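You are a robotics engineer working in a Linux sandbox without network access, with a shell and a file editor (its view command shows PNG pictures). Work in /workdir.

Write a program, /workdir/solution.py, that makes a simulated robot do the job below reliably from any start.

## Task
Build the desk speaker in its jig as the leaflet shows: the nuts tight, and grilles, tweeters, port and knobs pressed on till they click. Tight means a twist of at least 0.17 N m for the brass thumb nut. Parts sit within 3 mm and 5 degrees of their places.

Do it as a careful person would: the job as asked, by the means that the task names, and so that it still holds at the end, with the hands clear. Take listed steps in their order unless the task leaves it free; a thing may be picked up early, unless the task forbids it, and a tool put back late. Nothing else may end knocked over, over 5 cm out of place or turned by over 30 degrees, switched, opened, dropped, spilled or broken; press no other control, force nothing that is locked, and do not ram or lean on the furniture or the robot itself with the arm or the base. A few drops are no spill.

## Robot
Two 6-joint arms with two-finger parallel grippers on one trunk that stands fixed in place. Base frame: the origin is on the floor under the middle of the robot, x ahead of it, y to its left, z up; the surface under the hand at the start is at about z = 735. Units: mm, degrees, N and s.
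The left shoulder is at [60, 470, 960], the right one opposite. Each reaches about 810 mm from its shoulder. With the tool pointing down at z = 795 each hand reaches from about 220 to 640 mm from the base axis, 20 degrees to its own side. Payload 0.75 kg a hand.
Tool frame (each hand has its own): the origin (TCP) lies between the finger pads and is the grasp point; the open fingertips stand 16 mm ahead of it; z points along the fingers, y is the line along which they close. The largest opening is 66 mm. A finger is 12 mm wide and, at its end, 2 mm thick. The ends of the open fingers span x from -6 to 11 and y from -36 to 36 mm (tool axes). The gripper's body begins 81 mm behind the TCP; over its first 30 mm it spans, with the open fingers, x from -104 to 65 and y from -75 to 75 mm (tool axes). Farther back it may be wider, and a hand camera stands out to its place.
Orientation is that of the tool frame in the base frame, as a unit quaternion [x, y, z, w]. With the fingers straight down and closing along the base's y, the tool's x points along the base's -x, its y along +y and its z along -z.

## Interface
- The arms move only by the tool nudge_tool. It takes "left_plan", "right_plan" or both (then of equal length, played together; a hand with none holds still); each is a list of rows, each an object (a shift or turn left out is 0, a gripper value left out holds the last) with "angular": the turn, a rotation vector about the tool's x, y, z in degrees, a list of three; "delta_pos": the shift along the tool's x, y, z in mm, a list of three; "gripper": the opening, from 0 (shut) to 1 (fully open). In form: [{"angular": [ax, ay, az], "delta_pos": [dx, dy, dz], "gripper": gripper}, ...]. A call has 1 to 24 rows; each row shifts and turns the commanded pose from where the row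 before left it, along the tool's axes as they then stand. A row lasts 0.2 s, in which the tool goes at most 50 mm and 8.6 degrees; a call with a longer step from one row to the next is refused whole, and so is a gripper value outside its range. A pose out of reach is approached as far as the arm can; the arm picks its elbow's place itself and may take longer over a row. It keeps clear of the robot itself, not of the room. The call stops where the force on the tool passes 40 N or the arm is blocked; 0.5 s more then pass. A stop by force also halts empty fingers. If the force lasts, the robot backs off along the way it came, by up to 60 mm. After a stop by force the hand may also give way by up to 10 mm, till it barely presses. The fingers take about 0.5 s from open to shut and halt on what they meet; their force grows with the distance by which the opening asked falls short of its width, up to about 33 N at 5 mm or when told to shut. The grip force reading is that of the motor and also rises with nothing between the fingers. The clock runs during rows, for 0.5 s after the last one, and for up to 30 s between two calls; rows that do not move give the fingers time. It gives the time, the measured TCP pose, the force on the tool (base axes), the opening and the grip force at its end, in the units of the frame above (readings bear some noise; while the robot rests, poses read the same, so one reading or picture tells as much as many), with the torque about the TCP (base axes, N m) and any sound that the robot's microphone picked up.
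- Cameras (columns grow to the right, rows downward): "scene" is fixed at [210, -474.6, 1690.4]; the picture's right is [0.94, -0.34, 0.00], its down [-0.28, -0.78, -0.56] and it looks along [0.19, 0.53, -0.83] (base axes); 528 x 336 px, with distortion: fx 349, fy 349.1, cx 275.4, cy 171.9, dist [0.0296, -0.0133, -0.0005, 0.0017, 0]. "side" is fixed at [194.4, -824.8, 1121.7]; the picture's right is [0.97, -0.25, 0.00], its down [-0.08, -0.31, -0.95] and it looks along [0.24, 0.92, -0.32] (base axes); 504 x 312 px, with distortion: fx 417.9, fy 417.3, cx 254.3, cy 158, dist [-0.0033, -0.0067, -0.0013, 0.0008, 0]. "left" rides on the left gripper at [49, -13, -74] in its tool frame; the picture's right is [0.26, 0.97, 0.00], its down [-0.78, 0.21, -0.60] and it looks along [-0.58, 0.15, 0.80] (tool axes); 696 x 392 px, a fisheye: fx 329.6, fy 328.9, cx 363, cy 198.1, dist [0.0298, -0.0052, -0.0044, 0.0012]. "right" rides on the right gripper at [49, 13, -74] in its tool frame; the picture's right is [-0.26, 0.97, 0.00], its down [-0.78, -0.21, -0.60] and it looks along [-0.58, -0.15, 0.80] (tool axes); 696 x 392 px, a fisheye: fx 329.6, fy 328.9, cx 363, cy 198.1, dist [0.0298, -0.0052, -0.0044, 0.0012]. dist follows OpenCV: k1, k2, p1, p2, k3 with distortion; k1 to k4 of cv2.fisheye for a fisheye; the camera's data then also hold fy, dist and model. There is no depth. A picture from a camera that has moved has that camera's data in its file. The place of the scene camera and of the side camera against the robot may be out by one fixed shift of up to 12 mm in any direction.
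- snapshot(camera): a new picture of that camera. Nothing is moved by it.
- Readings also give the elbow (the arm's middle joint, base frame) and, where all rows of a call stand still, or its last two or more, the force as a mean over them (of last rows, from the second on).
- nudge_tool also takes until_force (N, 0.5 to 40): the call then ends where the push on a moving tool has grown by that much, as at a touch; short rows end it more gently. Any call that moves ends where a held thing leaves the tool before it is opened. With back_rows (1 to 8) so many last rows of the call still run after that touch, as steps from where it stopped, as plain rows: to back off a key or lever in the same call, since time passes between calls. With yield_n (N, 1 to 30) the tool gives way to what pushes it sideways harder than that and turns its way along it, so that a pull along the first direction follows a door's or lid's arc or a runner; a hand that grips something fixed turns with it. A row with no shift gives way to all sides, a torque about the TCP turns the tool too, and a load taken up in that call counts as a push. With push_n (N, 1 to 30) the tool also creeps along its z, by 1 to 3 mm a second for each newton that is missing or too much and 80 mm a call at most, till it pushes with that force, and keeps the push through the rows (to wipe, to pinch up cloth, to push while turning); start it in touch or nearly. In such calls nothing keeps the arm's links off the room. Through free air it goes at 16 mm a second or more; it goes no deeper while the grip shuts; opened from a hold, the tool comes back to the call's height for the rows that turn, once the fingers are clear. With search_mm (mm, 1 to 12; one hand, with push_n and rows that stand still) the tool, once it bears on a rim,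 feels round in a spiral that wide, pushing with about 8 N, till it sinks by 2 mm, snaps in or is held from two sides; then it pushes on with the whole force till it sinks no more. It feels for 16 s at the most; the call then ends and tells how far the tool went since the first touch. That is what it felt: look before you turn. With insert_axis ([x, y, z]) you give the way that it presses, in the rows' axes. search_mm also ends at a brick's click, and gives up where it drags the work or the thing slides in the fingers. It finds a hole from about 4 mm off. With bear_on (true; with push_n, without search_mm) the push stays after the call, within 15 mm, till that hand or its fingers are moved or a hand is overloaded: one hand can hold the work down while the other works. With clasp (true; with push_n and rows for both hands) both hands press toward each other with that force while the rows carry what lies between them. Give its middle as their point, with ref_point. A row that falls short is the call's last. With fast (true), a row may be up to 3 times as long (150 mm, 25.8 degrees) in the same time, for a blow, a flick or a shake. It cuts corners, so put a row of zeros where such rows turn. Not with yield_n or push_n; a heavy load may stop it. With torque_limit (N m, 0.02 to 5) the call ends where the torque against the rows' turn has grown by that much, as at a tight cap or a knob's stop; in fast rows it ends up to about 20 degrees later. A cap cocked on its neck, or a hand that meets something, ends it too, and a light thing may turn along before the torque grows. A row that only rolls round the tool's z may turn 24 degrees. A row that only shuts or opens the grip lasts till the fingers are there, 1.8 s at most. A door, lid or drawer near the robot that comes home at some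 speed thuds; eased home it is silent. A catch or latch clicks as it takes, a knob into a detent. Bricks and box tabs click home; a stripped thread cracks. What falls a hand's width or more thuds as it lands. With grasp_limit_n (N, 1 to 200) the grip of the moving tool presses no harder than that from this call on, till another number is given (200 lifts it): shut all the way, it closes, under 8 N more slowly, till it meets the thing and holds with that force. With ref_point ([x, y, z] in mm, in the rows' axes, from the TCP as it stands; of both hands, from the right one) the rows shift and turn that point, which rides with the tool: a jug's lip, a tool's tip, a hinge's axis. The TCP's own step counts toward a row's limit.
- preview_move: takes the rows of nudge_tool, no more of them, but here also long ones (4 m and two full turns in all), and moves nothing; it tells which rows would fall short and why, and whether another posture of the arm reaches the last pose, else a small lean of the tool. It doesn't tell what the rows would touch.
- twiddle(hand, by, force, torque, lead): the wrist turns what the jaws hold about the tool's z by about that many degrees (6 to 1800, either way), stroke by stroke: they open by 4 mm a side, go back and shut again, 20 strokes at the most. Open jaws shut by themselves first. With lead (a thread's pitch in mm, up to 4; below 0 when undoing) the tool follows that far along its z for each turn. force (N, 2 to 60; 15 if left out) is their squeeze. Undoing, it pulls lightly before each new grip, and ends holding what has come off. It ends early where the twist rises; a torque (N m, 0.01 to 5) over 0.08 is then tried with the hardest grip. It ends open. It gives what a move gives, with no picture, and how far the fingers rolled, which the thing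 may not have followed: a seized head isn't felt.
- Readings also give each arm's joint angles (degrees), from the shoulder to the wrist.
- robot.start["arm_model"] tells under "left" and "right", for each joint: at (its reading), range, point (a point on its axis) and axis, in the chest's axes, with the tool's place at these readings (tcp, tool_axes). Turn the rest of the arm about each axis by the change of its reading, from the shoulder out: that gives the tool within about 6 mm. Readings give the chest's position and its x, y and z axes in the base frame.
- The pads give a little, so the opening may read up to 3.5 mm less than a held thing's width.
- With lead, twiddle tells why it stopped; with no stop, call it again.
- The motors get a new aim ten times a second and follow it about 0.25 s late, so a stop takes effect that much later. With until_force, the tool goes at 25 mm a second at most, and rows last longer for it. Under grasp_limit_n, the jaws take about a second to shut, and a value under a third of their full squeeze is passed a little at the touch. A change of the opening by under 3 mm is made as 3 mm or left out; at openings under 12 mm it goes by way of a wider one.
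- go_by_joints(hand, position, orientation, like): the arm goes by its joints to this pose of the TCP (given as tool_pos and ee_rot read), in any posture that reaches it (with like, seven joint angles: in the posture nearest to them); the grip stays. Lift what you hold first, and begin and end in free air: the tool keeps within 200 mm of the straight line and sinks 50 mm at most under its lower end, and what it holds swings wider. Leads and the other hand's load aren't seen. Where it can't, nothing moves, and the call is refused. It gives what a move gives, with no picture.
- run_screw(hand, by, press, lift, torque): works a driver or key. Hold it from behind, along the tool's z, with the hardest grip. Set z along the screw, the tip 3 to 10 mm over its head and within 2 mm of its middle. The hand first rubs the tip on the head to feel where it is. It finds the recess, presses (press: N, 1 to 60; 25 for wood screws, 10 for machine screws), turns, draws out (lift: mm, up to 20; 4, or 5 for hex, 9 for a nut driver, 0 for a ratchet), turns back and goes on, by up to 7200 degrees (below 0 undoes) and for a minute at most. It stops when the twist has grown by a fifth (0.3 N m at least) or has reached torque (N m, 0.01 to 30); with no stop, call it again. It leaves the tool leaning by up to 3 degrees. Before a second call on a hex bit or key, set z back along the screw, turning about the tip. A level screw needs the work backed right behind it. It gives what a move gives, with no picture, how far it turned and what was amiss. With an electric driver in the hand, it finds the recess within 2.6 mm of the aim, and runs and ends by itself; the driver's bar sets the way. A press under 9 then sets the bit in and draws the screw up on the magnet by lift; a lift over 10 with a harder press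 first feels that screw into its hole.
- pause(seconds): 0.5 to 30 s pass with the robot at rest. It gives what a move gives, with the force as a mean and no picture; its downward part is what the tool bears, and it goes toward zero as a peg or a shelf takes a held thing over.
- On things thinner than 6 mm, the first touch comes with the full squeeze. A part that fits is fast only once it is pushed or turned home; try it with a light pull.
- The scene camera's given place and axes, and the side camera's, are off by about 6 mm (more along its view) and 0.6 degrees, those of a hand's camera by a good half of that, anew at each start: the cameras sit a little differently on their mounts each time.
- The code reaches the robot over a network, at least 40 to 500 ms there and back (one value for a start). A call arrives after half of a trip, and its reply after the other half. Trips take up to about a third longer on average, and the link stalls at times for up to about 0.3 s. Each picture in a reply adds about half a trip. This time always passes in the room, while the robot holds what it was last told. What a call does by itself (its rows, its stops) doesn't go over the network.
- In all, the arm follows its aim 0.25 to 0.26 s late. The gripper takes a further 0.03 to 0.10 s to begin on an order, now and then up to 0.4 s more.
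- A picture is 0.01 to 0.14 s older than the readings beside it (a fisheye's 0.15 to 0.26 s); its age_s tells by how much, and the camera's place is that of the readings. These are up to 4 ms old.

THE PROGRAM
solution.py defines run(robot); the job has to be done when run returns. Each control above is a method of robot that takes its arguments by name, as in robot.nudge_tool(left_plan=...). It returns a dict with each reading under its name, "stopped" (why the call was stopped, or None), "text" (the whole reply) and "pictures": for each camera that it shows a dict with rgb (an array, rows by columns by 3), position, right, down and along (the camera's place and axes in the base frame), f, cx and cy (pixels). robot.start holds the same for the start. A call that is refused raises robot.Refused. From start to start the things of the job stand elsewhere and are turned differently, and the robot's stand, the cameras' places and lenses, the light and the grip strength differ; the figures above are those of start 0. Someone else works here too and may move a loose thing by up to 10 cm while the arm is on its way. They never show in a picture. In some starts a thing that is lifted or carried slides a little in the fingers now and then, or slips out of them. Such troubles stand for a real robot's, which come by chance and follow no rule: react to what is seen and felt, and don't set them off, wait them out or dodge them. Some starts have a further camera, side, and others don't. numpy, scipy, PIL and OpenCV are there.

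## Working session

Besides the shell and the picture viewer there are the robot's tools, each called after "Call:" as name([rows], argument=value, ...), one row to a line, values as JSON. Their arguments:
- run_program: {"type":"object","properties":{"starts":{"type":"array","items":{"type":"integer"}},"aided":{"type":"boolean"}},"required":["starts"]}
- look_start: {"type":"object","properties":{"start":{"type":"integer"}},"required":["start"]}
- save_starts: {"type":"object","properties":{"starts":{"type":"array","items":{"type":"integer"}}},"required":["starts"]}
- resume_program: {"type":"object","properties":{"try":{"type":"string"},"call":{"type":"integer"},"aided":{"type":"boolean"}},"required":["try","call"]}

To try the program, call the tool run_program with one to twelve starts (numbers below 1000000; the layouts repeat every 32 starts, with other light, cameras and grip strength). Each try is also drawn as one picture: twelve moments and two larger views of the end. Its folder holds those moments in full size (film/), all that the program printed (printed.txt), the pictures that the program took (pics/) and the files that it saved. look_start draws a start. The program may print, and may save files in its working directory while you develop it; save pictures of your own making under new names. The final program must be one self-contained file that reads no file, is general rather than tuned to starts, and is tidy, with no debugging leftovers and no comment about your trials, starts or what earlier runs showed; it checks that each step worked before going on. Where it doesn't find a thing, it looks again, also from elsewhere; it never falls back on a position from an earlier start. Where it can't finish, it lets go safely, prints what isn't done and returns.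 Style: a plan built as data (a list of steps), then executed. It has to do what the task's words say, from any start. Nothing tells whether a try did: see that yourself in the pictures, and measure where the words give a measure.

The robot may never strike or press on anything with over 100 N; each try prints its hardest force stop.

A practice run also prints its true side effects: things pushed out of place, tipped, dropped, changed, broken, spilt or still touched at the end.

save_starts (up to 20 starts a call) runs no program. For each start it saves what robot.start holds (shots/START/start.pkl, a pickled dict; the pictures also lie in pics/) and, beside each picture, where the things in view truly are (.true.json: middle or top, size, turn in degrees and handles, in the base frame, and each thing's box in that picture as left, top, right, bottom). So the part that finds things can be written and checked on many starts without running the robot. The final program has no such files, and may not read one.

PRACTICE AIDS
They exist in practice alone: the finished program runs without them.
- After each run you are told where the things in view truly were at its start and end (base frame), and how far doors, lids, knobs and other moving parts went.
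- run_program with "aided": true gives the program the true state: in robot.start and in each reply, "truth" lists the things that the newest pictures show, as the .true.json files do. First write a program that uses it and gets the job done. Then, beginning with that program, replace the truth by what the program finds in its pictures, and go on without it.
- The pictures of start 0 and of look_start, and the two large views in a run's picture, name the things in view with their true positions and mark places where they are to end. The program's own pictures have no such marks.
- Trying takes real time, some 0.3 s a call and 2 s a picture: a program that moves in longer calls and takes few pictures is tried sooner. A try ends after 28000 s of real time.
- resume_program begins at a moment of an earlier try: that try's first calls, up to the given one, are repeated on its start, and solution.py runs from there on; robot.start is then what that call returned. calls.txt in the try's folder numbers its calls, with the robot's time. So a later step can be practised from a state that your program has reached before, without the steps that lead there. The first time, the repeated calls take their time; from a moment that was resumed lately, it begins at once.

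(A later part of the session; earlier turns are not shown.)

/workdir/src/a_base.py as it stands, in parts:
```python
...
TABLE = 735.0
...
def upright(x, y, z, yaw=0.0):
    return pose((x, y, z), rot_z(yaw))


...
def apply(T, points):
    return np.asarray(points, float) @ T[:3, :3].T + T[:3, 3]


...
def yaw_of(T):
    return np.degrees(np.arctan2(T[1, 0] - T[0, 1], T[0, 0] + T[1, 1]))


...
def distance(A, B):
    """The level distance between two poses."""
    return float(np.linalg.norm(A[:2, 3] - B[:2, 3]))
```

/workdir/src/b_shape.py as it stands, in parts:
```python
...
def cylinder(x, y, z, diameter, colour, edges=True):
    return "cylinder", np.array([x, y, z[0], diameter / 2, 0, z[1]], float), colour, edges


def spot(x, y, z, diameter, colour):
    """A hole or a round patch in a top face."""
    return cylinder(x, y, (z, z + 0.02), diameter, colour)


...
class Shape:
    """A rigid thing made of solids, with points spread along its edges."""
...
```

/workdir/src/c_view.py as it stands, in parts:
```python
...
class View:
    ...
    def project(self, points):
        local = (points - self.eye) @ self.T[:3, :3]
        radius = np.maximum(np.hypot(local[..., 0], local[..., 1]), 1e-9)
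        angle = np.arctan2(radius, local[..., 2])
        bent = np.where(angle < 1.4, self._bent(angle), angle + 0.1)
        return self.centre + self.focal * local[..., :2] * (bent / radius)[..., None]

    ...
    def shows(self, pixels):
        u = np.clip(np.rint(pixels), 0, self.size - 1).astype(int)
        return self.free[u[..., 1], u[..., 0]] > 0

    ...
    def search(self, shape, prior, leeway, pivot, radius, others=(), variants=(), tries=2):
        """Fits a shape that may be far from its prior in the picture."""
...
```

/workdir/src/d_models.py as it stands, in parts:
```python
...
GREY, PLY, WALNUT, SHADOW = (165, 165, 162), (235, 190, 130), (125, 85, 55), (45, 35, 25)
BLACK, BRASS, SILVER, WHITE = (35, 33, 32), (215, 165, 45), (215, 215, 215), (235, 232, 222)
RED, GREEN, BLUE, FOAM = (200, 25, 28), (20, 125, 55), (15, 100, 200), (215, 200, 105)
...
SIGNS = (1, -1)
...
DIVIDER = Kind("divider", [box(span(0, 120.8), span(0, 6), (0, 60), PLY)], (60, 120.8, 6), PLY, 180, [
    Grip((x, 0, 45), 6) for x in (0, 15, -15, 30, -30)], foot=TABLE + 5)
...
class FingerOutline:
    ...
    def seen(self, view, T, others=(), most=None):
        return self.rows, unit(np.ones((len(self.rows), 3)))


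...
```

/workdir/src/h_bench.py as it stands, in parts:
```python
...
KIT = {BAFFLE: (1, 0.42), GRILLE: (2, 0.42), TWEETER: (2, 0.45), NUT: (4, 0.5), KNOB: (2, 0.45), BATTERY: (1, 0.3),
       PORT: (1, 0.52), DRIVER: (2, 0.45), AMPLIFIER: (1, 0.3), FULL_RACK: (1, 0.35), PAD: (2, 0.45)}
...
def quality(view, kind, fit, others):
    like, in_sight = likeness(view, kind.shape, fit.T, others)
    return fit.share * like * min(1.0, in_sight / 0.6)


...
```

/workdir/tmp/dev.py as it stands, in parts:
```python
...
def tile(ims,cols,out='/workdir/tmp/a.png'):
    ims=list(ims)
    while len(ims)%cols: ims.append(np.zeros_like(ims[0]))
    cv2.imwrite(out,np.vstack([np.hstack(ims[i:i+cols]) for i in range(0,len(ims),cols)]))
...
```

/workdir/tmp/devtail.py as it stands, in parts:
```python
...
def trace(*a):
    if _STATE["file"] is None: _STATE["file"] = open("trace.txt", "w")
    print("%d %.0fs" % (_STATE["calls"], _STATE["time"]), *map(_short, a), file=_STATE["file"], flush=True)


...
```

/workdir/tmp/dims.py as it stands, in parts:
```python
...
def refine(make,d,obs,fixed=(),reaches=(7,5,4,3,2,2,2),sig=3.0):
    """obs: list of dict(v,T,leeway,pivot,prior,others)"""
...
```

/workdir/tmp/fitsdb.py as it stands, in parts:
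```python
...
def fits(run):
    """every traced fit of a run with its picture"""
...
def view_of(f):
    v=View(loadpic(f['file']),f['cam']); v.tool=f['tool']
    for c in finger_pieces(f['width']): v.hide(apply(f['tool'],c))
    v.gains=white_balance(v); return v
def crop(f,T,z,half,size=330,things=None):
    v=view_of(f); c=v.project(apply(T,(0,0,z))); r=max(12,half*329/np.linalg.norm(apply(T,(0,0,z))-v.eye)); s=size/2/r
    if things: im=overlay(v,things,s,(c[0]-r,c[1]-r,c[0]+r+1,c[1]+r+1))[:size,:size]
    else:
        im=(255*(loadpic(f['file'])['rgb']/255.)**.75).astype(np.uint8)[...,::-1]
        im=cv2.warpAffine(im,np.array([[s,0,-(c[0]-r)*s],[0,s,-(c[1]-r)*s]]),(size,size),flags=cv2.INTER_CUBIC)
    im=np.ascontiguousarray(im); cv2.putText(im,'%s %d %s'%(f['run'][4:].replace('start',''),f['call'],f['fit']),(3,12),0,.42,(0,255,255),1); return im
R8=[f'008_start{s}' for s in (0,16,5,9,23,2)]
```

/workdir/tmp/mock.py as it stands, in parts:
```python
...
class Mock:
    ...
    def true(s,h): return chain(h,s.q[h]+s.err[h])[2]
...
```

View /workdir/start0/pics/000_scene.png

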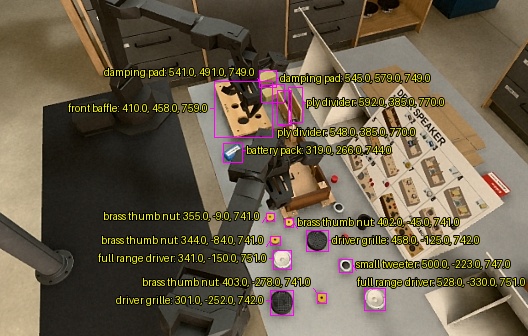

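```bash
cd /workdir; ls runs/008_start16; for s in 16 5 2; do echo "== $s"; grep -n -B6 -A4 "left the tool" runs/008_start$s/trace.txt | cut -c1-260; done; cat tmp/lg.py; cat tmp/n4.py
```

```text
calls.txt
film
film.png
log.pkl
o0021_sight.jpg
o0033_host.jpg
o0043_check.jpg
o0043_host.jpg
o0046_sight.jpg
o0059_host.jpg
o0061_host.jpg
o0139_sight.jpg
o0149_host.jpg
o0151_host.jpg
o0153_host.jpg
o0155_host.jpg
o0170_check.jpg
o0170_host.jpg
o0173_sight.jpg
o0175_sight.jpg
o0178_sight.jpg
o0193_sight.jpg
o0207_host.jpg
o0216_check.jpg
o0216_host.jpg
o0219_sight.jpg
o0231_host.jpg
o0233_host.jpg
o0244_check.jpg
o0244_host.jpg
o0246_sight.jpg
o0259_host.jpg
o0261_host.jpg
o0263_host.jpg
o0265_host.jpg
o0296_check.jpg
pics
printed.txt
solution.py
trace.txt
== 16
220-248 451s miss [-0.43 0.87 -0.14 -0.12 0.34 0.28]
221-249 453s miss [-0.03 -0.70 0.94 -0.47 0.16 0.16]
222-250 454s miss [0.42 0.78 1.57 -0.06 -0.10 0.23]
223-251 455s miss [0.19 0.45 1.56 -0.23 -0.15 -0.01]
224-252 457s down [0.50 -0.24 -1.41 -0.26 -0.24 -0.05]
225-253 458s shut 31.20 32.90 [-1.33 1.07 -1.61 -0.11 0.45 0.11]
226:254 460s SAID nudge_tool stopped in row 4 (left hand): the held thing left the tool; the commanded pose is now the measured one stopped in row 4 (left hand): the held thing left the tool; the commanded pose is now the measured one
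227-259 468s held baffle 0.29 26 [1.91 1.79 0.51 1.19 -0.10 1.83]
228-259 468s host 0.50 101 [0.68 0.45 -0.92 0.11 -0.39 -0.01]
229-259 468s line up [-34.4 -6.21 -6.87 0.63 -0.01 0.04]
230-261 471s held baffle 0.38 25 [2.61 2.29 -0.18 -1.74 -0.54 1.39]
== 5
43-34 91s sight battery 0.80 164 0.75 [1.23 1.62 0.85 0.07 -0.24 -0.33]
44-35 94s miss [-1.04 0.79 -0.55 -0.06 0.15 -0.09]
45-36 95s miss [1.18 -1.12 -1.19 -0.18 -0.24 0.27]
46-37 96s miss [0.30 0.12 -0.77 -0.06 0.04 -0.11]
47-38 98s down [-0.08 0.68 0.55 -0.02 0.18 -0.31]
48-39 99s shut 36.80 33.20 [-0.81 1.36 0.77 -0.02 0.29 -0.30]
49:42 105s SAID nudge_tool stopped in row 12 (left hand): the held thing left the tool; the commanded pose is now the measured one stopped in row 12 (left hand): the held thing left the tool; the commanded pose is now the measured one
50-44 108s LEG amplifier 9.68 False left 0 [346.0 -2.11 735.0] (-84.83 [0.00 0.00 0.00]) [340.3 0.00 735.0] (-0.00 [0.00 0.00 0.00])
51-47 112s sight amplifier 0.62 318 0.50 [-1.70 1.01 1.40 0.09 0.43 0.01]
52-48 115s miss [-0.09 -0.10 1.60 -0.18 -0.14 -0.02]
53-49 116s down [-0.77 0.63 -2.41 0.04 -0.01 0.01]
== 2
34-18 31s calibration [-0.45 0.04 0.57 1.75 -0.08 2.78 0.03 -0.01 -0.27 -0.05 -0.23 0.06 0.41 0.20 -0.08 0.19 0.28 -4.38 -0.00 0.01 -0.18 -0.24 -0.18 -0.10 528.2 81.9 0.01]
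35-18 31s LEG amplifier 3.12 True left 24 [366.9 28.6 735.0] (13.25 [0.00 -24.0 0.00]) [557.2 81.9 743.1] (-59.99 [-0.00 -24.0 -0.00])
36-21 70s sight amplifier 0.51 119 0.29 [-2.35 -1.30 1.72 0.01 -0.09 -0.41]
37-22 72s miss [0.14 -0.30 0.69 -0.46 -0.03 -0.10]
38-23 74s down [-0.50 1.27 -2.36 0.42 0.18 0.16]
39-24 75s shut 4.80 27.50 [-0.60 0.61 -1.27 0.23 0.15 0.00]
40:26 79s SAID nudge_tool stopped in row 5 (left hand): the held thing left the tool; the commanded pose is now the measured one stopped in row 5 (left hand): the held thing left the tool; the commanded pose is now the measured one
41-30 85s held amplifier 0.14 36 [-0.25 -0.36 0.46 -0.24 -1.91 -0.49]
42-30 85s host 0.88 503 [0.19 0.43 -1.32 -0.16 0.08 0.10]
43-30 85s line up [-0.07 1.20 -7.67 0.06 0.01 0.02]
44-32 88s held amplifier 0.14 36 [-1.17 -1.14 -0.35 0.78 -1.99 1.30]
from dev import *
def rd(r,h): return pose(r[h+'_tool_pos'],Rotation.from_quat(r[h+'_ee_rot']).as_matrix())
SG={'left':np.array([-1,1,1,-1,1,-1]),'right':np.ones(6)}
def calls(run):
    L=pickle.load(open(f'/workdir/runs/{run}/log.pkl','rb')); cmd={h:None for h in SIDES}; out=[]; n=0; last=L[0]['start']
    for l in L:
        if 'name' not in l: continue
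        n+=1
        if 'reply' not in l or l['name'] in('snapshot','preview_move'): continue
        r,kw=l['reply'],l['kw']
        for h in SIDES:
            path=[]
            if l['name']=='go_by_joints' and kw['hand']==h: cmd[h]=pose(kw['position'],Rotation.from_quat(kw['orientation']).as_matrix())
            elif l['name']=='nudge_tool' and h+'_plan' in kw:
                if cmd[h] is not None:
                    path=[cmd[h]]
                    for row in kw[h+'_plan']: cmd[h]=cmd[h]@pose(row.get('delta_pos',(0,0,0)),rot(row.get('angular',(0,0,0)))); path.append(cmd[h])
                if r['stopped'] or 'out of reach' in r['text'] or 'push_n' in kw: cmd[h]=None
            elif kw.get('hand')==h: cmd[h]=None
            else: continue
            out.append(dict(n=n,h=h,name=l['name'],kw=kw,r=r,q0=blended_joints(h,last[h+'_joint angles'],rd(last,h)),q=blended_joints(h,r[h+'_joint angles'],rd(r,h)),qr=np.array(r[h+'_joint angles'])[[0,1,3,4,5,6]]*SG[h],T=rd(r,h),T0=rd(last,h),path=[joints_of(h,T) for T in path] if cmd[h] is not None else []))
        last=r
    return out
if __name__=='__main__':
    f=lambda v:' '.join('%5.2f'%x for x in v)
    for c in calls(sys.argv[1]):
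        if int(sys.argv[2])<=c['n']<=int(sys.argv[3]) and c['path']:
            p=c['path']; q=c['q']; mid=joint_lag(c['h'],q,np.zeros(6)); band=joint_lag(c['h'],q,np.ones(6))-mid
            print('%3d %2d'%(c['n'],len(p)-1),'dcmd',f(p[-1]-p[0]),'| dq',f(q-c['q0']),'| lag-mid',f(p[-1]-q-mid),'| dp',f(c['T'][:3,3]-c['T0'][:3,3]))
    print('band',f(band),'q',q)
import lg
from lg import *
def track(run,dp,da):
    L=pickle.load(open(f'/workdir/runs/{run}/log.pkl','rb')); cmd={h:None for h in SIDES}; out=[]; n=0; last=L[0]['start']
    for l in L:
        if 'name' not in l: continue
        n+=1
        if 'reply' not in l or l['name'] in('snapshot','preview_move'): continue
        r,kw=l['reply'],l['kw']
        for h in SIDES:
            path=[]
            if l['name']=='go_by_joints' and kw['hand']==h: cmd[h]=pose(kw['position'],Rotation.from_quat(kw['orientation']).as_matrix()); since=0
            elif l['name']=='nudge_tool' and h+'_plan' in kw:
                if cmd[h] is not None:
                    path=[cmd[h]]
                    for row in kw[h+'_plan']: cmd[h]=cmd[h]@pose(np.round(row.get('delta_pos',(0,0,0)),dp),rot(np.round(row.get('angular',(0,0,0)),da))); path.append(cmd[h])
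                if r['stopped'] or 'out of reach' in r['text'] or 'push_n' in kw: cmd[h]=None
                if cmd[h] is not None: out.append(dict(n=n,h=h,r=r,kw=kw,path=path,q0=blended_joints(h,last[h+'_joint angles'],rd(last,h)),q=blended_joints(h,r[h+'_joint angles'],rd(r,h))))
            elif kw.get('hand')==h: cmd[h]=None
        last=r
    return out
if __name__=='__main__':
  for dp,da in ((9,9),(1,9),(9,1),(1,1),(1,2),(2,2)):
    R=[]
    for run in ('008_start0','008_start16','008_start5','008_start9','008_start23','008_start2'):
        for c in track(run,dp,da):
            h=c['h']; 
            if np.linalg.norm(c['r'][h+'_force'])>7: continue
            q=c['q0'].copy()
            for T in c['path']:
                k=joints_of(h,T); q=np.clip(q,k-joint_lag(h,q,np.ones(6)),k-joint_lag(h,q,-np.ones(6)))
            R.append(c['q']-q)
    print(dp,da,len(R),np.sqrt(np.mean(np.square(R),0)).round(3),np.median(np.abs(R),0).round(3))
```

```bash
cd /workdir; ls runs/008_start5/film runs/008_start16/film; head -c 1500 runs/008_start5/printed.txt; python - <<'E'
import pickle
L=pickle.load(open('/workdir/runs/008_start5/log.pkl','rb'))
n=0
for l in L:
    if 'name' in l:
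        n+=1
        if 39<=n<=43: print(n,l['name'],l['reply']['text'][:900],'\n')
E
```

```text
runs/008_start16/film:
00_0s.png
01_28s.png
02_78s.png
03_104s.png
04_133s.png
05_157s.png
06_195s.png
07_230s.png
08_287s.png
09_360s.png
10_421s.png
11_522s.png

runs/008_start5/film:
00_0s.png
01_22s.png
02_77s.png
03_98s.png
04_119s.png
05_149s.png
06_177s.png
07_220s.png
08_260s.png
09_307s.png
10_382s.png
11_434s.png
the left arm was stopped on its way
robot 433 s, real 1243 s, 246 calls
39 nudge_tool time: 98.6
left_tool_pos: [346.1, 118.2, 759.4]
left_ee_rot: [0.963, 0.01, -0.249, -0.097]
left_force: [-5.5, 6.7, 3.4]
left_mean force: [-7.24, 7.53, 3.21]
left_torque: [-0.08, -0.06, 0.05]
left_width: 36.8
left_grip_force: 33.2
left_joint angles: [45.4, 56.3, 0.0, 62.8, 12.5, 89.5, -136.7]
left_elbow: [258.1, 269.0, 1076.9]
right_tool_pos: [328.4, -436.3, 1001.7]
right_ee_rot: [0.016, 0.999, -0.029, -0.001]
right_force: [0.8, -0.1, -0.6]
right_mean force: [1.43, 0.33, -0.42]
right_torque: [0.06, -0.03, 0.01]
right_width: 65.9
right_grip_force: 0.1
right_joint angles: [9.6, -15.0, 0.0, 117.4, -3.3, 78.4, 12.0]
right_elbow: [40.0, -472.8, 1265.0]
left joints allow a turn about the tool's z of: [30.0, -310.0]
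chest position: [-0.0, 0.1, 960.1]
chest axes: [[1.0, 0.0, 0.0], [0.0, 1.0, 0.0], [0.0, 0.0, 1.0]] 

40 nudge_tool time: 100.0
left_tool_pos: [345.7, 118.1, 784.0]
left_ee_rot: [0.963, 0.009, -0.252, -0.097]
left_force: [8.3, -7.9, -5.5]
left_torque: [-0.11, -0.18, 0.01]
left_width: 36.8
left_grip_force: 33.1
left_joint angles: [45.4, 53.7, 0.0, 62.9, 12.6, 92.1, -136.3]
left_elbow: [255.2, 273.0, 1088.9]
right_tool_pos: [328.4, -436.3, 1001.8]
right_ee_rot: [0.016, 0.999, -0.029, 0.0]
right_force: [1.7, -0.2, -1.1]
right_torque: [0.04, -0.03, 0.0]
right_width: 65.9
right_grip_force: 0.1
right_joint angles: [9.6, -15.0, 0.0, 117.4, -3.3, 78.4, 12.0]
right_elbow: [40.0, -472.8, 1265.0]
left joints allow a turn about the tool's z of: [40.0, -310.0]
chest position: [-0.0, 0.1, 960.1]
chest axes: [[1.0, 0.0, 0.0], [0.0, 1.0, 0.0], [0.0, 0.0, 1.0]] 

41 nudge_tool time: 101.7
left_tool_pos: [344.9, 117.7, 841.6]
left_ee_rot: [0.963, 0.01, -0.253, -0.096]
left_force: [0.6, 0.0, -5.5]
left_torque: [-0.11, -0.12, 0.02]
left_width: 36.8
left_grip_force: 33.4
left_joint angles: [45.4, 48.2, 0.0, 62.0, 13.0, 98.5, -134.7]
left_elbow: [244.8, 283.1, 1115.9]
right_tool_pos: [328.4, -436.4, 1001.7]
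right_ee_rot: [0.016, 0.999, -0.029, 0.0]
right_force: [0.2, 0.2, 0.0]
right_torque: [0.0, -0.03, 0.01]
right_width: 65.9
right_grip_force: 0.1
right_joint angles: [9.6, -15.0, 0.0, 117.4, -3.3, 78.4, 12.0]
right_elbow: [40.0, -472.8, 1265.0]
left joints allow a turn about the tool's z of: [40.0, -310.0]
chest position: [-0.0, 0.1, 960.1]
chest axes: [[1.0, 0.0, 0.0], [0.0, 1.0, 0.0], [0.0, 0.0, 1.0]] 

42 nudge_tool time: 105.0
left_tool_pos: [460.2, 52.1, 839.8]
left_ee_rot: [0.801, 0.538, -0.249, 0.079]
left_force: [1.6, -2.1, 0.0]
left_torque: [0.04, 0.13, -0.03]
left_width: 0.0
left_grip_force: 26.0
left_joint angles: [36.2, 55.7, 0.0, 47.3, 30.7, 79.9, -82.2]
left_elbow: [287.1, 304.2, 1080.1]
right_tool_pos: [328.4, -436.4, 1001.7]
right_ee_rot: [0.016, 0.999, -0.029, 0.0]
right_force: [2.2, 0.4, 1.4]
right_torque: [-0.02, 0.06, -0.01]
right_width: 65.9
right_grip_force: 0.0
right_joint angles: [9.6, -15.0, 0.0, 117.4, -3.3, 78.4, 12.0]
right_elbow: [40.0, -472.8, 1265.0]
left joints allow a turn about the tool's z of: [90.0, -250.0]
chest position: [-0.0, 0.1, 960.1]
chest axes: [[1.0, 0.0, 0.0], [0.0, 1.0, 0.0], [0.0, 0.0, 1.0]]
stopped in row 12 (left hand): the held thing left the tool; the commanded pose is now the measured one 

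43 nudge_tool time: 106.0
left_tool_pos: [460.2, 52.1, 839.8]
left_ee_rot: [0.801, 0.538, -0.249, 0.079]
left_force: [1.8, -1.1, 0.4]
left_mean force: [1.97, -1.04, 0.36]
left_torque: [0.04, 0.1, -0.05]
left_width: 39.1
left_grip_force: 0.0
left_joint angles: [36.2, 55.7, 0.0, 47.3, 30.7, 79.9, -82.2]
left_elbow: [287.1, 304.2, 1080.1]
right_tool_pos: [328.3, -436.4, 1001.7]
right_ee_rot: [0.016, 0.999, -0.029, 0.0]
right_force: [2.4, 0.6, 0.7]
right_mean force: [2.21, 0.35, 1.04]
right_torque: [0.01, 0.09, 0.01]
right_width: 65.9
right_grip_force: 0.1
right_joint angles: [9.6, -15.1, 0.0, 117.4, -3.3, 78.4, 12.0]
right_elbow: [40.0, -472.8, 1265.0]
left joints allow a turn about the tool's z of: [90.0, -250.0]
chest position: [-0.0, 0.1, 960.1]
chest axes: [[1.0, 0.0, 0.0], [0.0, 1.0, 0.0], [0.0, 0.0, 1.0]] 
```

View /workdir/runs/008_start5/film.png

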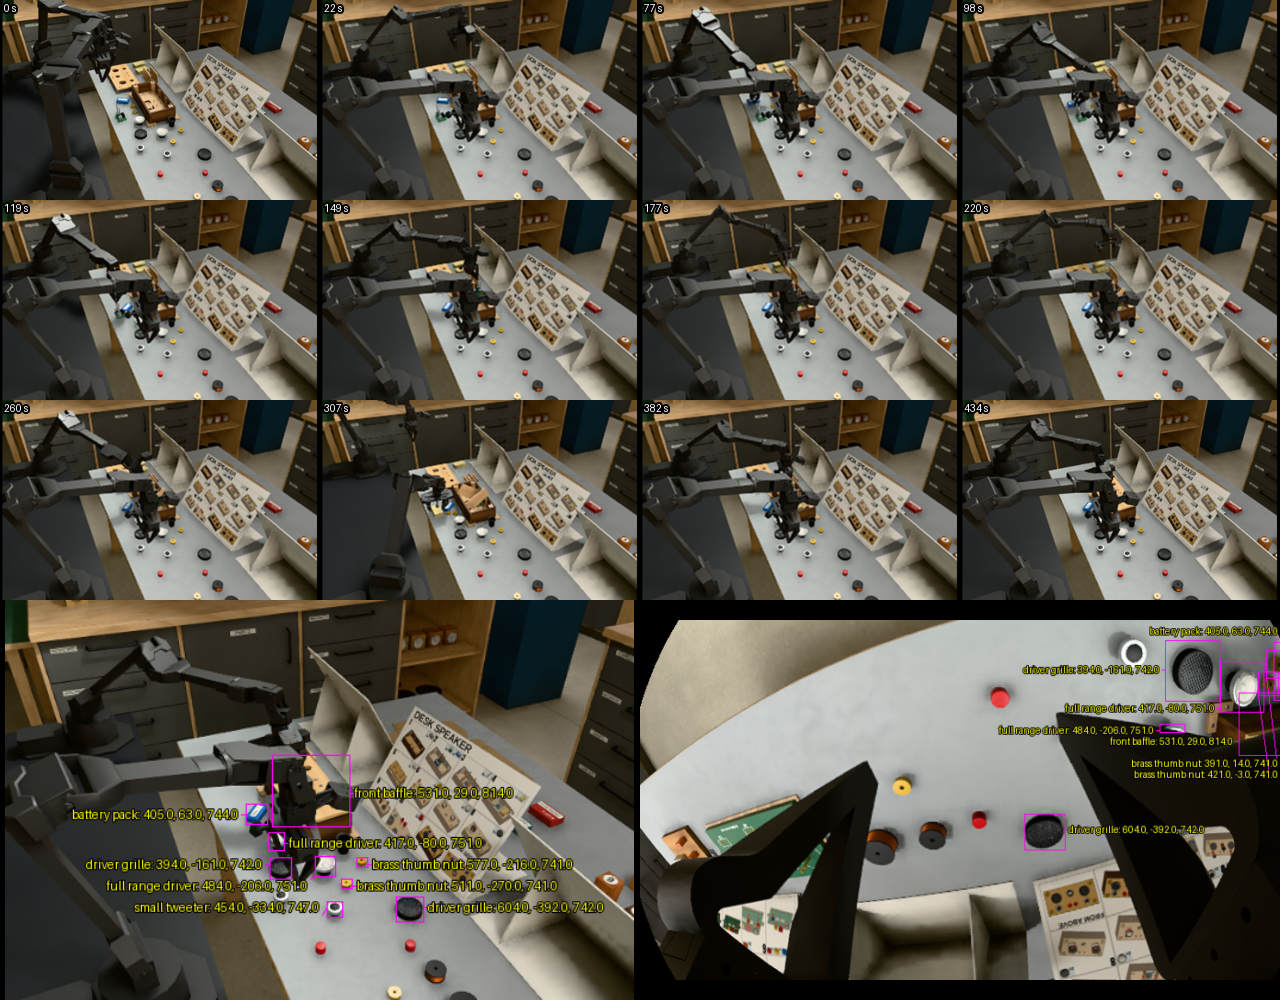

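```bash
cd /workdir/tmp; cat dev.py; cat v1.py; cat dims.py; python - <<'E'
from fitsdb import *
for r in R8:
    print(r,[(f['call'],f['fit'][0],(f['name'] or '?')[:4]) for f in fits(r)])
E
```

```text
import sys,glob,pickle,json,time
for f in sorted(glob.glob('/workdir/src/[a-z]_*.py')): exec(compile(open(f).read(),f,'exec'))
np.set_printoptions(suppress=True,precision=2,linewidth=200)
def loadpic(f):
    p=json.load(open(f.replace('.png','.json')))
    p={k:(np.array(v) if isinstance(v,list) else v) for k,v in p.items()}
    p['rgb']=cv2.imread(f)[...,::-1].copy(); return p
def campose(p): return pose(p['position'],Rotation.from_matrix(np.array([p['right'],p['down'],p['along']]).T).as_matrix())
def overlay(view,things,s=2,box=None,others=(),gamma=.8,rgb=None):
    im=view.image if rgb is None else rgb
    im=(255*(np.clip(im,0,255)/255.)**gamma*np.where(view.free,1,.8)[...,None]).astype(np.uint8)[...,::-1]
    x0,y0,x1,y1=box or (0,0,*view.size)
    z=cv2.warpAffine(im,np.array([[s,0,-x0*s],[0,s,-y0*s]],float),(int((x1-x0)*s),int((y1-y0)*s)),flags=cv2.INTER_CUBIC)
    for i,(sh,T) in enumerate(things):
        rows,st=sh.seen(view,T,[t for j,t in enumerate(things) if j!=i]+list(others),most=5000)
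        if not len(rows): continue
        px,n=view.normals(apply(T,rows[:,:3]),rows[:,3:6]@T[:3,:3].T); off,m=view.edge_offsets(px,n,st,2)
        for p,o,k in zip(px,off,m): cv2.circle(z,tuple(np.rint((p-[x0,y0])*s*16).astype(int)),14,(0,255,0) if abs(o)<1 and k>.02 else (255,0,255),-1,cv2.LINE_AA,4)
    return z
def tile(ims,cols,out='/workdir/tmp/a.png'):
    ims=list(ims)
    while len(ims)%cols: ims.append(np.zeros_like(ims[0]))
    cv2.imwrite(out,np.vstack([np.hstack(ims[i:i+cols]) for i in range(0,len(ims),cols)]))
def trace(*a): print(*[np.round(x,2) if isinstance(x,(float,np.ndarray)) else x for x in a])
NAMES={'amplifier':'control amplifier','battery':'battery pack','divider':'ply divider','pad':'damping pad','baffle':'front baffle','nut':'brass thumb nut','driver':'full range driver','grille':'driver grille','tweeter':'small tweeter'}
def trace_fit(*a): pass
from fitsdb import *
F=[f for r in R8 for f in fits(r)]
from collections import Counter
print(Counter((f['name'],f['fit']) for f in F))
tile([crop(f,f['poses'][0],25,52,440) for f in F if f['name']=='amplifier' and f['fit']!='host'][:9],3)
from dev import *
def local(sh,rows):
    i=rows[:,6].astype(int); P=np.array([s[1] for s in sh.solids])[i]; isbox=np.array([s[0]=='box' for s in sh.solids])[i]
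    b=(rows[:,:3]-P[:,:3])/np.where(np.abs(P[:,3:]-P[:,:3])<1e-9,1,P[:,3:]-P[:,:3])
    c=np.c_[(rows[:,:2]-P[:,:2])/np.where(P[:,3:4]==0,1,P[:,3:4]),(rows[:,2]-P[:,2])/(P[:,5]-P[:,2])]
    return i,np.where(isbox[:,None],b,c)
def unlocal(sh,i,l):
    P=np.array([s[1] for s in sh.solids])[i]; isbox=np.array([s[0]=='box' for s in sh.solids])[i]
    b=P[:,:3]+l*(P[:,3:]-P[:,:3]); c=np.c_[P[:,:2]+l[:,:2]*P[:,3:4],P[:,2]+l[:,2]*(P[:,5]-P[:,2])]
    return np.where(isbox[:,None],b,c)
def refine(make,d,obs,fixed=(),reaches=(7,5,4,3,2,2,2),sig=3.0):
    """obs: list of dict(v,T,leeway,pivot,prior,others)"""
    d=dict(d); keys=[k for k in d if k not in fixed]; d0=dict(d)
    for reach in reaches:
        sh=make(d); alt=[make({**d,k:d[k]+.005}) for k in keys]
        A=np.eye(len(keys))/sig**2; b=np.array([d0[k]-d[k] for k in keys])/sig**2
        for o in obs:
            v=o['v']; f=v.fit(sh,o['T'],o['leeway'],o['pivot'],o.get('others',()),(reach,),o['prior']); o['T']=T=f.T; o['share']=f.share
            rows,st=v.visible_edges(sh,T,o.get('others',()),most=2000)
            if len(rows)<6: continue
            P=apply(T,rows[:,:3]); px,n=v.normals(P,rows[:,3:6]@T[:3,:3].T); off,m=v.edge_offsets(px,n,st,reach)
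            pull=np.stack([((v.project(P+.1*e)-px)*n).sum(1)*10 for e in np.eye(3)],1)
            Jp=np.hstack([pull,np.radians(np.cross(P-o['pivot'],pull))])
            i,l=local(sh,rows)
            Jd=np.stack([(((unlocal(a,i,l)-rows[:,:3])/.005@T[:3,:3].T)*pull).sum(1) for a in alt],1)
            w=np.clip((m-.012)/.04,0,1)/(1+(off/(reach/2))**2)**2*min(1,200/len(rows))
            S=np.diag(1/np.square(o['leeway'])); Hpp=Jp.T@(Jp*w[:,None])+S; Hdp=Jd.T@(Jp*w[:,None]); G=Hdp@np.linalg.inv(Hpp)
            A+=Jd.T@(Jd*w[:,None])-G@Hdp.T; b+=Jd.T@(w*off)-G@(Jp.T@(w*off)-S@twist_between(o['prior'],T,o['pivot']))
        x=np.linalg.solve(A,b)
        for k,dx in zip(keys,x): d[k]+=dx
    sd=np.sqrt(np.diag(np.linalg.inv(A)))
    print(', '.join(f'{k}={d[k]:.2f}'+(f'(±{s:.1f})' if s>.25 else '') for k,s in zip(keys,sd))); print('shares',np.array([o['share'] for o in obs]))
    return d
008_start0 [(22, 's', 'batt'), (29, 's', 'ampl'), (37, 'h', 'ampl'), (39, 'h', 'ampl'), (94, 'h', '?'), (94, 'c', 'ampl'), (96, 's', 'divi'), (107, 'h', 'divi'), (120, 'h', '?'), (120, 'c', 'divi'), (122, 's', 'divi'), (132, 'h', 'divi'), (145, 'h', '?'), (145, 'c', 'divi'), (147, 's', 'pad'), (156, 'h', 'pad'), (158, 'h', 'pad'), (160, 'h', 'pad'), (162, 'h', 'pad'), (174, 'h', '?'), (174, 'c', 'pad'), (176, 's', 'pad'), (187, 'h', 'pad'), (189, 'h', 'pad'), (191, 'h', 'pad'), (193, 'h', 'pad'), (205, 'h', '?'), (205, 'c', 'pad'), (207, 's', 'baff'), (221, 'h', 'baff'), (223, 'h', 'baff')]
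008_start16 [(21, 's', 'batt'), (33, 'h', 'batt'), (43, 'h', '?'), (43, 'c', 'batt'), (46, 's', 'ampl'), (59, 'h', 'ampl'), (61, 'h', 'ampl'), (139, 's', 'divi'), (149, 'h', 'divi'), (151, 'h', 'divi'), (153, 'h', 'divi'), (155, 'h', 'divi'), (170, 'h', '?'), (170, 'c', 'divi'), (173, 's', 'divi'), (175, 's', 'divi'), (178, 's', 'pad'), (193, 's', 'pad'), (207, 'h', 'pad'), (216, 'h', '?'), (216, 'c', 'pad'), (219, 's', 'pad'), (231, 'h', 'pad'), (233, 'h', 'pad'), (244, 'h', '?'), (244, 'c', 'pad'), (246, 's', 'baff'), (259, 'h', 'baff'), (261, 'h', 'baff'), (263, 'h', 'baff'), (265, 'h', 'baff'), (296, 'c', 'baff')]
008_start5 [(21, 's', 'batt'), (34, 's', 'batt'), (47, 's', 'ampl'), (60, 's', 'ampl'), (68, 'h', 'ampl'), (78, 'h', '?'), (78, 'c', 'ampl'), (80, 's', 'divi'), (90, 'h', 'divi'), (92, 'h', 'divi'), (94, 'h', 'divi'), (96, 'h', 'divi'), (110, 'h', '?'), (110, 'c', 'divi'), (112, 's', 'divi'), (124, 'h', 'divi'), (126, 'h', 'divi'), (139, 'h', '?'), (139, 'c', 'divi'), (141, 's', 'pad'), (162, 's', 'pad'), (174, 'h', 'pad'), (176, 'h', 'pad'), (178, 'h', 'pad'), (180, 'h', 'pad'), (191, 'h', '?'), (191, 'c', 'pad'), (194, 's', 'pad'), (208, 'h', 'pad'), (210, 'h', 'pad'), (221, 'h', '?'), (221, 'c', 'pad'), (223, 's', 'baff'), (231, 'h', 'baff'), (233, 'h', 'baff'), (246, 'c', 'baff')]
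008_start9 [(21, 's', 'baff'), (34, 'h', 'baff'), (36, 'h', 'baff'), (49, 'c', 'baff'), (52, 's', 'nut'), (55, 's', 'nut'), (63, 'h', 'nut'), (65, 'h', 'nut'), (113, 'h', '?'), (113, 'c', 'nut')]
008_start23 [(21, 's', 'baff'), (35, 'h', 'baff'), (37, 'h', 'baff'), (86, 'c', 'baff'), (89, 's', 'driv'), (108, 's', 'driv'), (120, 'h', 'driv'), (122, 'h', 'driv'), (144, 'h', '?'), (144, 'c', 'driv'), (147, 's', 'gril'), (167, 's', 'gril'), (178, 'h', 'gril'), (180, 'h', 'gril'), (207, 'h', '?'), (207, 'c', 'gril'), (210, 's', 'port'), (221, 's', 'twee'), (240, 's', 'twee'), (254, 'h', 'twee'), (256, 'h', 'twee'), (275, 'h', '?'), (275, 'c', 'twee')]
008_start2 [(21, 's', 'ampl'), (30, 'h', 'ampl'), (32, 'h', 'ampl'), (44, 'h', '?'), (44, 'c', 'ampl'), (46, 's', 'baff'), (54, 'h', 'baff'), (56, 'h', 'baff'), (86, 'c', 'baff'), (89, 's', 'knob'), (111, 's', 'knob'), (122, 'h', 'knob'), (124, 'h', 'knob'), (152, 'h', '?'), (152, 'c', 'knob'), (155, 's', 'knob'), (173, 's', 'knob'), (184, 'h', 'knob'), (186, 'h', 'knob'), (222, 'h', '?'), (222, 'c', 'knob'), (225, 's', 'port'), (242, 's', 'port')]
```

```bash
cd /workdir; python - <<'E'
import json,glob,collections,numpy as np
D=collections.defaultdict(list)
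for f in glob.glob('shots/*/pics/*.true.json'):
    j=json.load(open(f))
    L=j if isinstance(j,list) else j.get('things',j)
    for t in L:
        D[t['name']].append(t)
for k,v in D.items():
    print(k,len(v),{a:b for a,b in v[0].items() if a not in('name','box')})
E
```

```text
battery pack 128 {'centre': [321.0, 40.0, 744.0], 'size': [66.0, 37.0, 19.0], 'yaw': -2.0, 'tilt': 0, 'foot_top_z': [735.0, 754.0]}
control amplifier 128 {'centre': [291.0, -143.0, 775.0], 'size': [56.0, 44.0, 81.0], 'yaw': -112.0, 'tilt': 0, 'foot_top_z': [735.0, 816.0]}
ply divider 256 {'centre': [548.0, 285.0, 770.0], 'size': [121.0, 6.0, 60.0], 'yaw': -90.0, 'tilt': 0, 'foot_top_z': [740.0, 800.0]}
damping pad 256 {'centre': [569.0, 490.0, 749.0], 'size': [46.0, 78.0, 28.0], 'yaw': 172.0, 'tilt': 0, 'foot_top_z': [735.0, 763.0]}
front baffle 128 {'centre': [410.0, 358.0, 759.0], 'size': [280.0, 140.0, 9.0], 'yaw': -90.0, 'tilt': 0, 'foot_top_z': [755.0, 764.0]}
full range driver 256 {'centre': [422.0, -182.0, 751.0], 'size': [51.0, 51.0, 31.0], 'yaw': -94.0, 'tilt': 0, 'foot_top_z': [735.0, 766.0]}
brass thumb nut 512 {'centre': [335.0, 185.0, 741.0], 'size': [25.0, 25.0, 13.0], 'yaw': -41.0, 'tilt': 0, 'foot_top_z': [735.0, 748.0]}
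driver grille 256 {'centre': [501.0, -225.0, 742.0], 'size': [59.0, 59.0, 15.0], 'yaw': 0.0, 'tilt': 0, 'foot_top_z': [735.0, 750.0]}
small tweeter 128 {'centre': [584.0, -259.0, 747.0], 'size': [33.0, 33.0, 25.0], 'yaw': -148.0, 'tilt': 0, 'foot_top_z': [735.0, 760.0]}
```

```bash
cd /workdir/tmp; cat > v2.py <<'E'
from fitsdb import *
F=[f for r in R8 for f in fits(r)]
ims=[]
for nm,z,half in (('tweeter',12,26),('port',22,38),('knob',8,20)):
    for f in F:
        if f['name']==nm and f['fit']!='host': ims.append(crop(f,f['poses'][0],z,half,350))
print(len(ims)); tile(ims[:12],4)
E
python v2.py
```

```text
12
```

View /workdir/tmp/a.png

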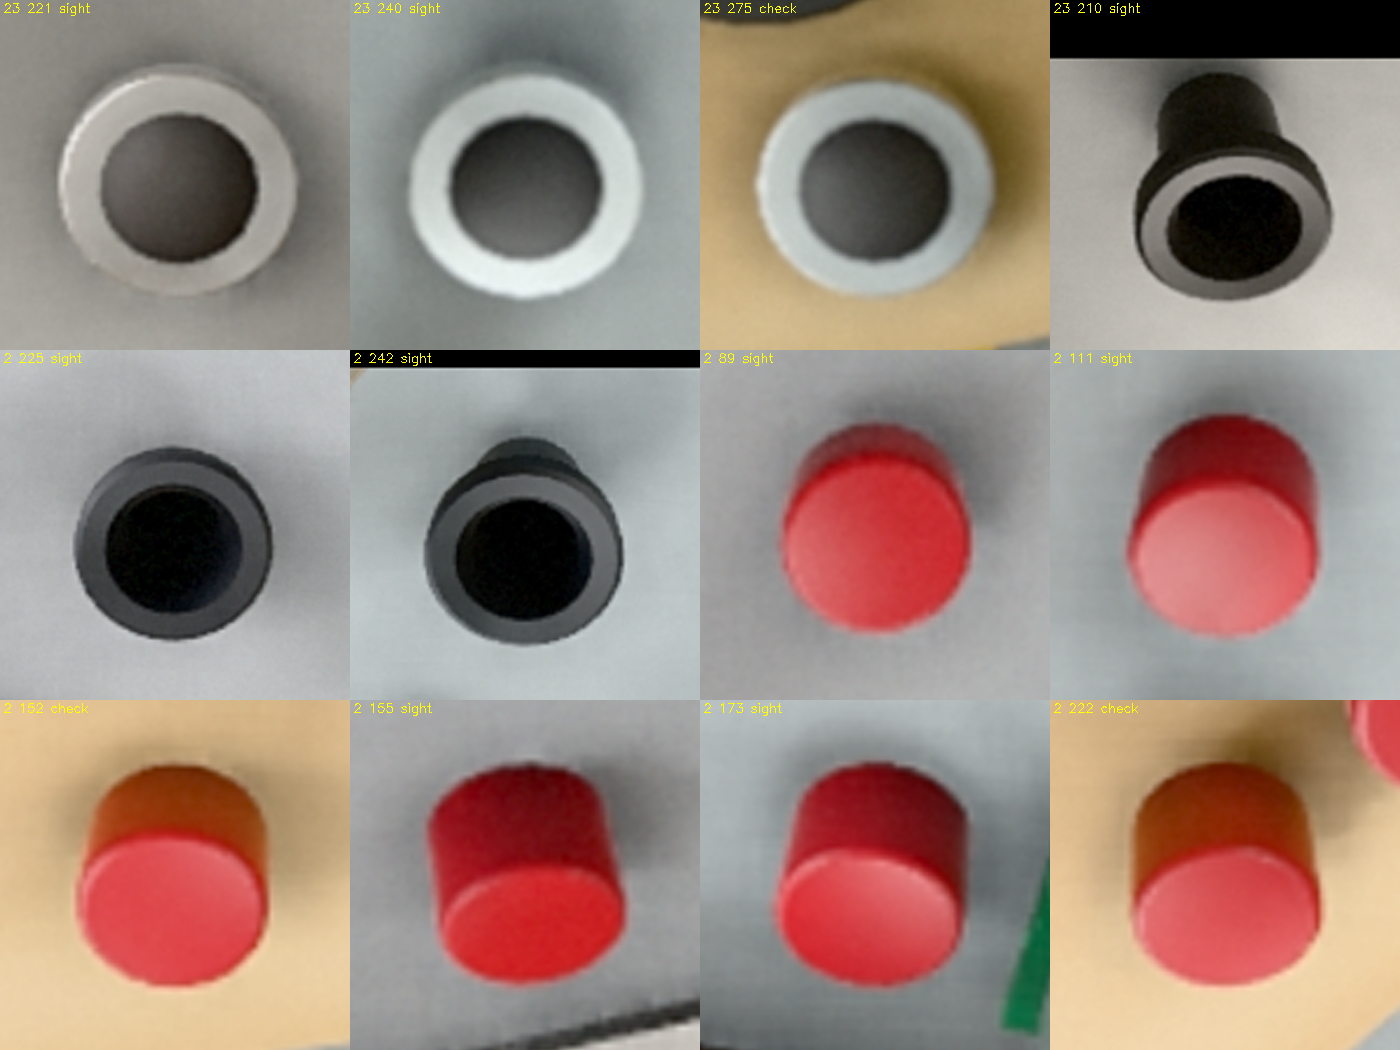

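```bash
cd /workdir/tmp; sed -i 's/rows,st=v.visible_edges(sh,T,o.get(.others.,()),most=2000)/rows,st=sh.seen(v,T,o.get("others",()),most=2000)/' dims.py; cat > obl.py <<'E'
from fitsdb import *
import ast
KINDS={k.name:k for k in KIT}; KINDS['divider']=DIVIDER
def places(run):
    out=[]; nm=None
    for l in open(f'/workdir/runs/{run}/trace.txt'):
        w=l.split(None,3)
        if w[2]=='kind': nm=w[3].strip()
        if w[2]=='places': out+=[(nm,p) for s,p in ast.literal_eval(w[3])[:KIT[KINDS[nm]][0]]]
    return out
def oblique(runs,nm,n=12):
    K=KINDS[nm]; C=[]
    for r in runs:
        F=[f for f in fits(r) if f['fit']!='check']; first=min([f['call'] for f in F if f['name']==nm and f['fit']=='sight']+[1e9])
        for k,p in places(r):
            if k!=nm: continue
            T=upright(*p,TABLE)
            for f in F:
                if f['call']>first: continue
                d=apply(T,K.middle)-f['cam'][:3,3]; dist=np.linalg.norm(d); s=np.hypot(*d[:2])/dist
                if dist<330: C.append((s**2/dist,f,T,dist,s))
    C.sort(key=lambda c:-c[0]); out=[]; seen=[]
    for sc,f,T,dist,s in C:
        v=view_of(f); px=v.project(apply(T,[(a*K.radius,b*K.radius,z) for a in SIGNS for b in SIGNS for z in (0,K.height)]))
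        if not v.shows(px).all(): continue
        fit=v.search(K.shape,T,[6,6,2,.3,.3,.01],apply(T,K.middle),16)
        if fit.count<8 or quality(v,K,fit,())<.3: continue
        if sum(f['run']==a and distance(T,b)<5 for a,b in seen)>=3: continue
        seen.append((f['run'],T)); out.append((f,fit.T,dist,s))
        if len(out)>=n: break
    return out
if __name__=='__main__':
    ims=[]
    for nm in sys.argv[1:]:
        K=KINDS[nm]; O=oblique(R8,nm,8); print(nm,[(round(d),round(np.degrees(np.arcsin(s)))) for f,T,d,s in O])
        ims+=[crop(f,T,K.height/2,K.radius*1.3+4,330) for f,T,d,s in O[:4]]
        pickle.dump(O,open(f'obl_{nm}.pkl','wb'))
    tile(ims,4)
E
python obl.py tweeter port driver nut
```

```text
tweeter [(191, 45), (247, 52), (309, 58), (286, 53), (231, 45), (247, 46), (282, 48), (164, 14)]
port [(293, 55), (298, 55), (175, 15)]
driver [(225, 48), (223, 47), (256, 44), (257, 40), (298, 41)]
nut [(165, 45), (224, 56), (274, 63), (275, 59), (323, 64), (231, 49), (229, 48), (284, 56)]
```

View /workdir/tmp/a.png

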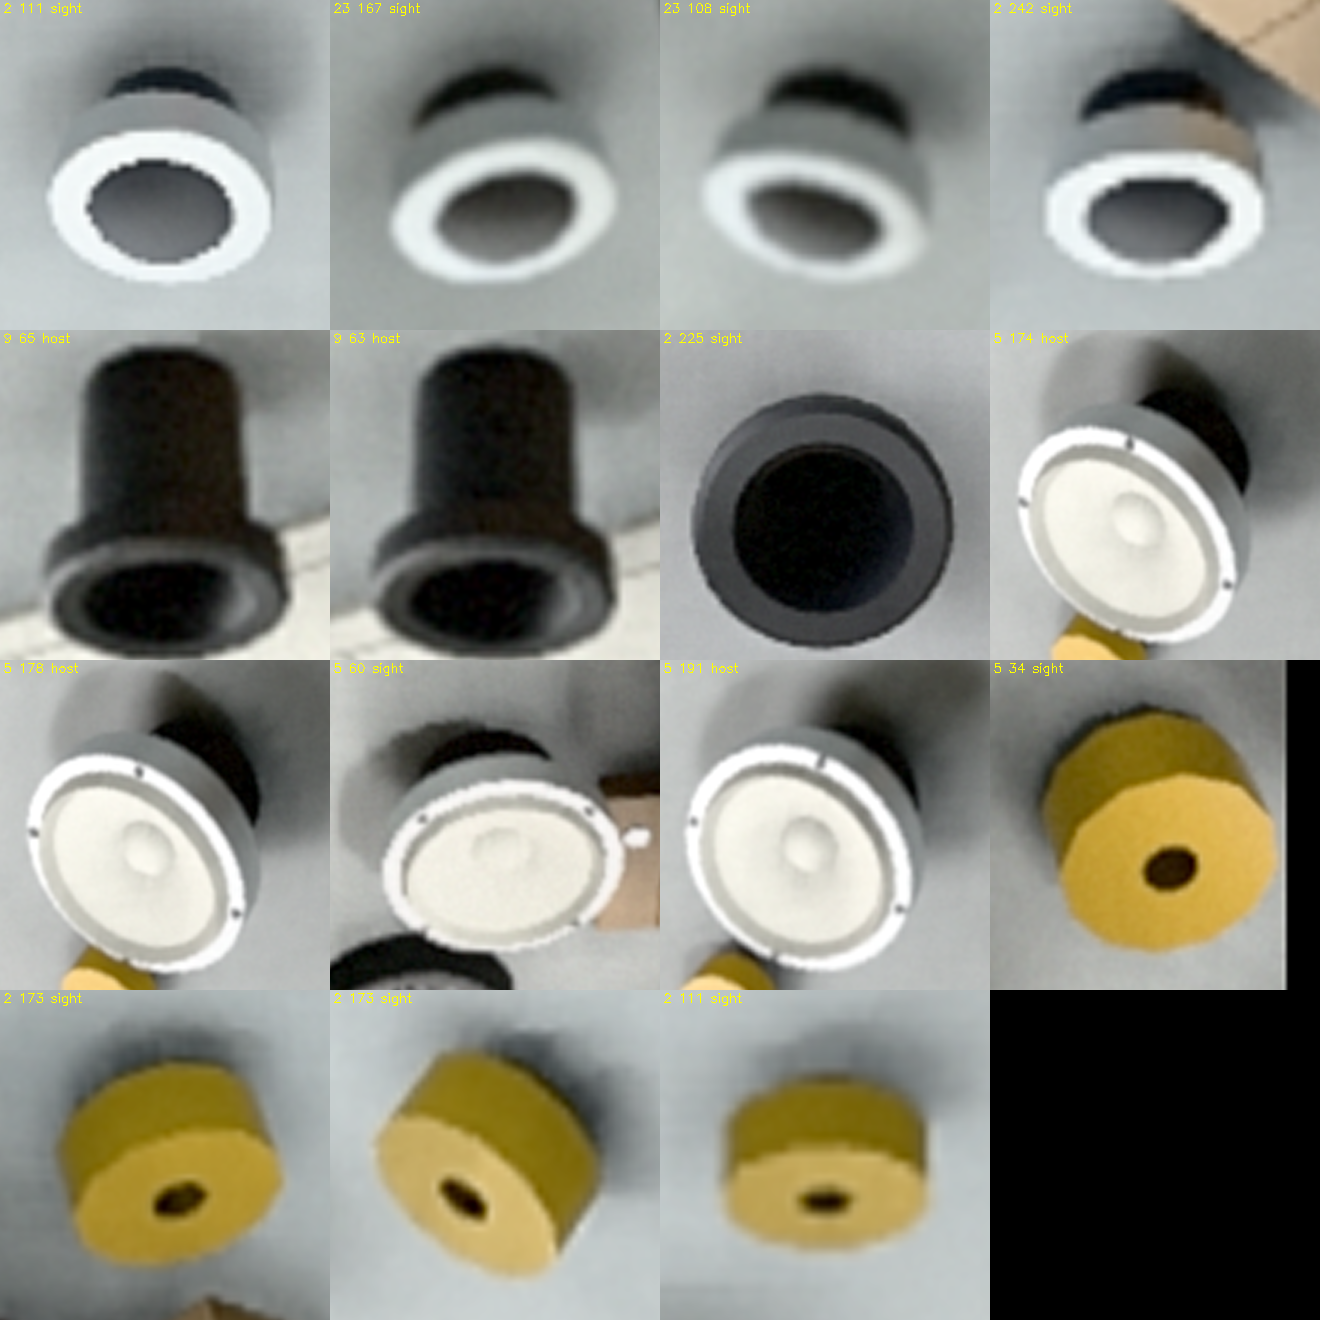

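```bash
cd /workdir/tmp; python obl.py knob grille >/dev/null; cat > d1.py <<'E'
from obl import *
from dims import refine
F=[f for r in R8 for f in fits(r)]
def obs_for(nm,rnd=True):
    O=[(f,T) for f,T,d,s in pickle.load(open(f'obl_{nm}.pkl','rb'))]+[(f,f['poses'][0]) for f in F if f['name']==nm and f['fit']=='sight']
    K=KINDS[nm]; out=[]
    for f,T in O:
        T=upright(*T[:2,3],K.foot,yaw_of(T))
        out.append(dict(v=view_of(f),T=T,prior=T,leeway=[8,8,1.0,.3,.3,.01 if rnd else 5],pivot=T[:3,3],f=f))
    return out
def show(obs,sh,z,half,n=8): return [crop(o['f'],o['T'],z,half,330,[(sh,o['T'])]) for o in (obs[:n//2]+obs[-n//2:])]
if __name__=='__main__':
    ims=[]
    mk=lambda d: Shape([cylinder(0,0,(0,d['z1']),d['d0'],BLACK),cylinder(0,0,(d['z1'],d['z2']),d['d1'],SILVER),spot(0,0,d['z2'],d['d2'],(70,68,68))],1.0)
    o=obs_for('tweeter'); d=refine(mk,dict(d0=22.5,z1=12,z2=21,d1=32.5,d2=21),o); ims+=show(o,mk(d),10,26,4)
    mk=lambda d: Shape([cylinder(0,0,(0,d['z1']),d['d0'],(22,22,22)),cylinder(0,0,(d['z1'],d['z2']),d['d1'],(70,68,66)),spot(0,0,d['z2'],d['d2'],(12,12,12))],1.0)
    o=obs_for('port'); d=refine(mk,dict(d0=26.5,z1=42,z2=49,d1=37.5,d2=26),o); ims+=show(o,mk(d),25,38,4)
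    mk=lambda d: Shape([cylinder(0,0,(0,d['z1']),d['d0'],RED)],1.0)
    o=obs_for('knob'); d=refine(mk,dict(d0=20,z1=17),o); ims+=show(o,mk(d),8,20,4)
    mk=lambda d: Shape([cylinder(0,0,(d['z0'],d['z1']),d['d0'],BRASS),spot(0,0,d['z1'],d['d1'],SHADOW)],1.0)
    o=obs_for('nut'); d=refine(mk,dict(d0=24.6,z0=1,z1=12.5,d1=5.4),o); ims+=show(o,mk(d),8,20,4)
    tile(ims,4)
E
python d1.py
```

```text
d0=23.14(±0.4), z1=10.51(±0.3), z2=19.04, d1=32.31, d2=21.36
shares [0.89 0.94 0.94 0.93 0.87 0.88 0.88 0.76 0.76 0.83]
d0=27.42, z1=35.41(±0.3), z2=42.14, d1=39.00, d2=26.85
shares [0.79 0.79 0.89 0.89 0.89 0.84]
d0=20.17, z1=15.49
shares [0.83 0.78 0.79 0.98 0.97 0.97 0.96 0.96 0.88 0.87 0.98 0.87]
d0=24.50, z0=1.88(±1.4), z1=12.01(±1.3), d1=6.01
shares [0.86 0.97 0.89 0.98 0.99 0.9  0.75 0.83 0.   0.79]
```

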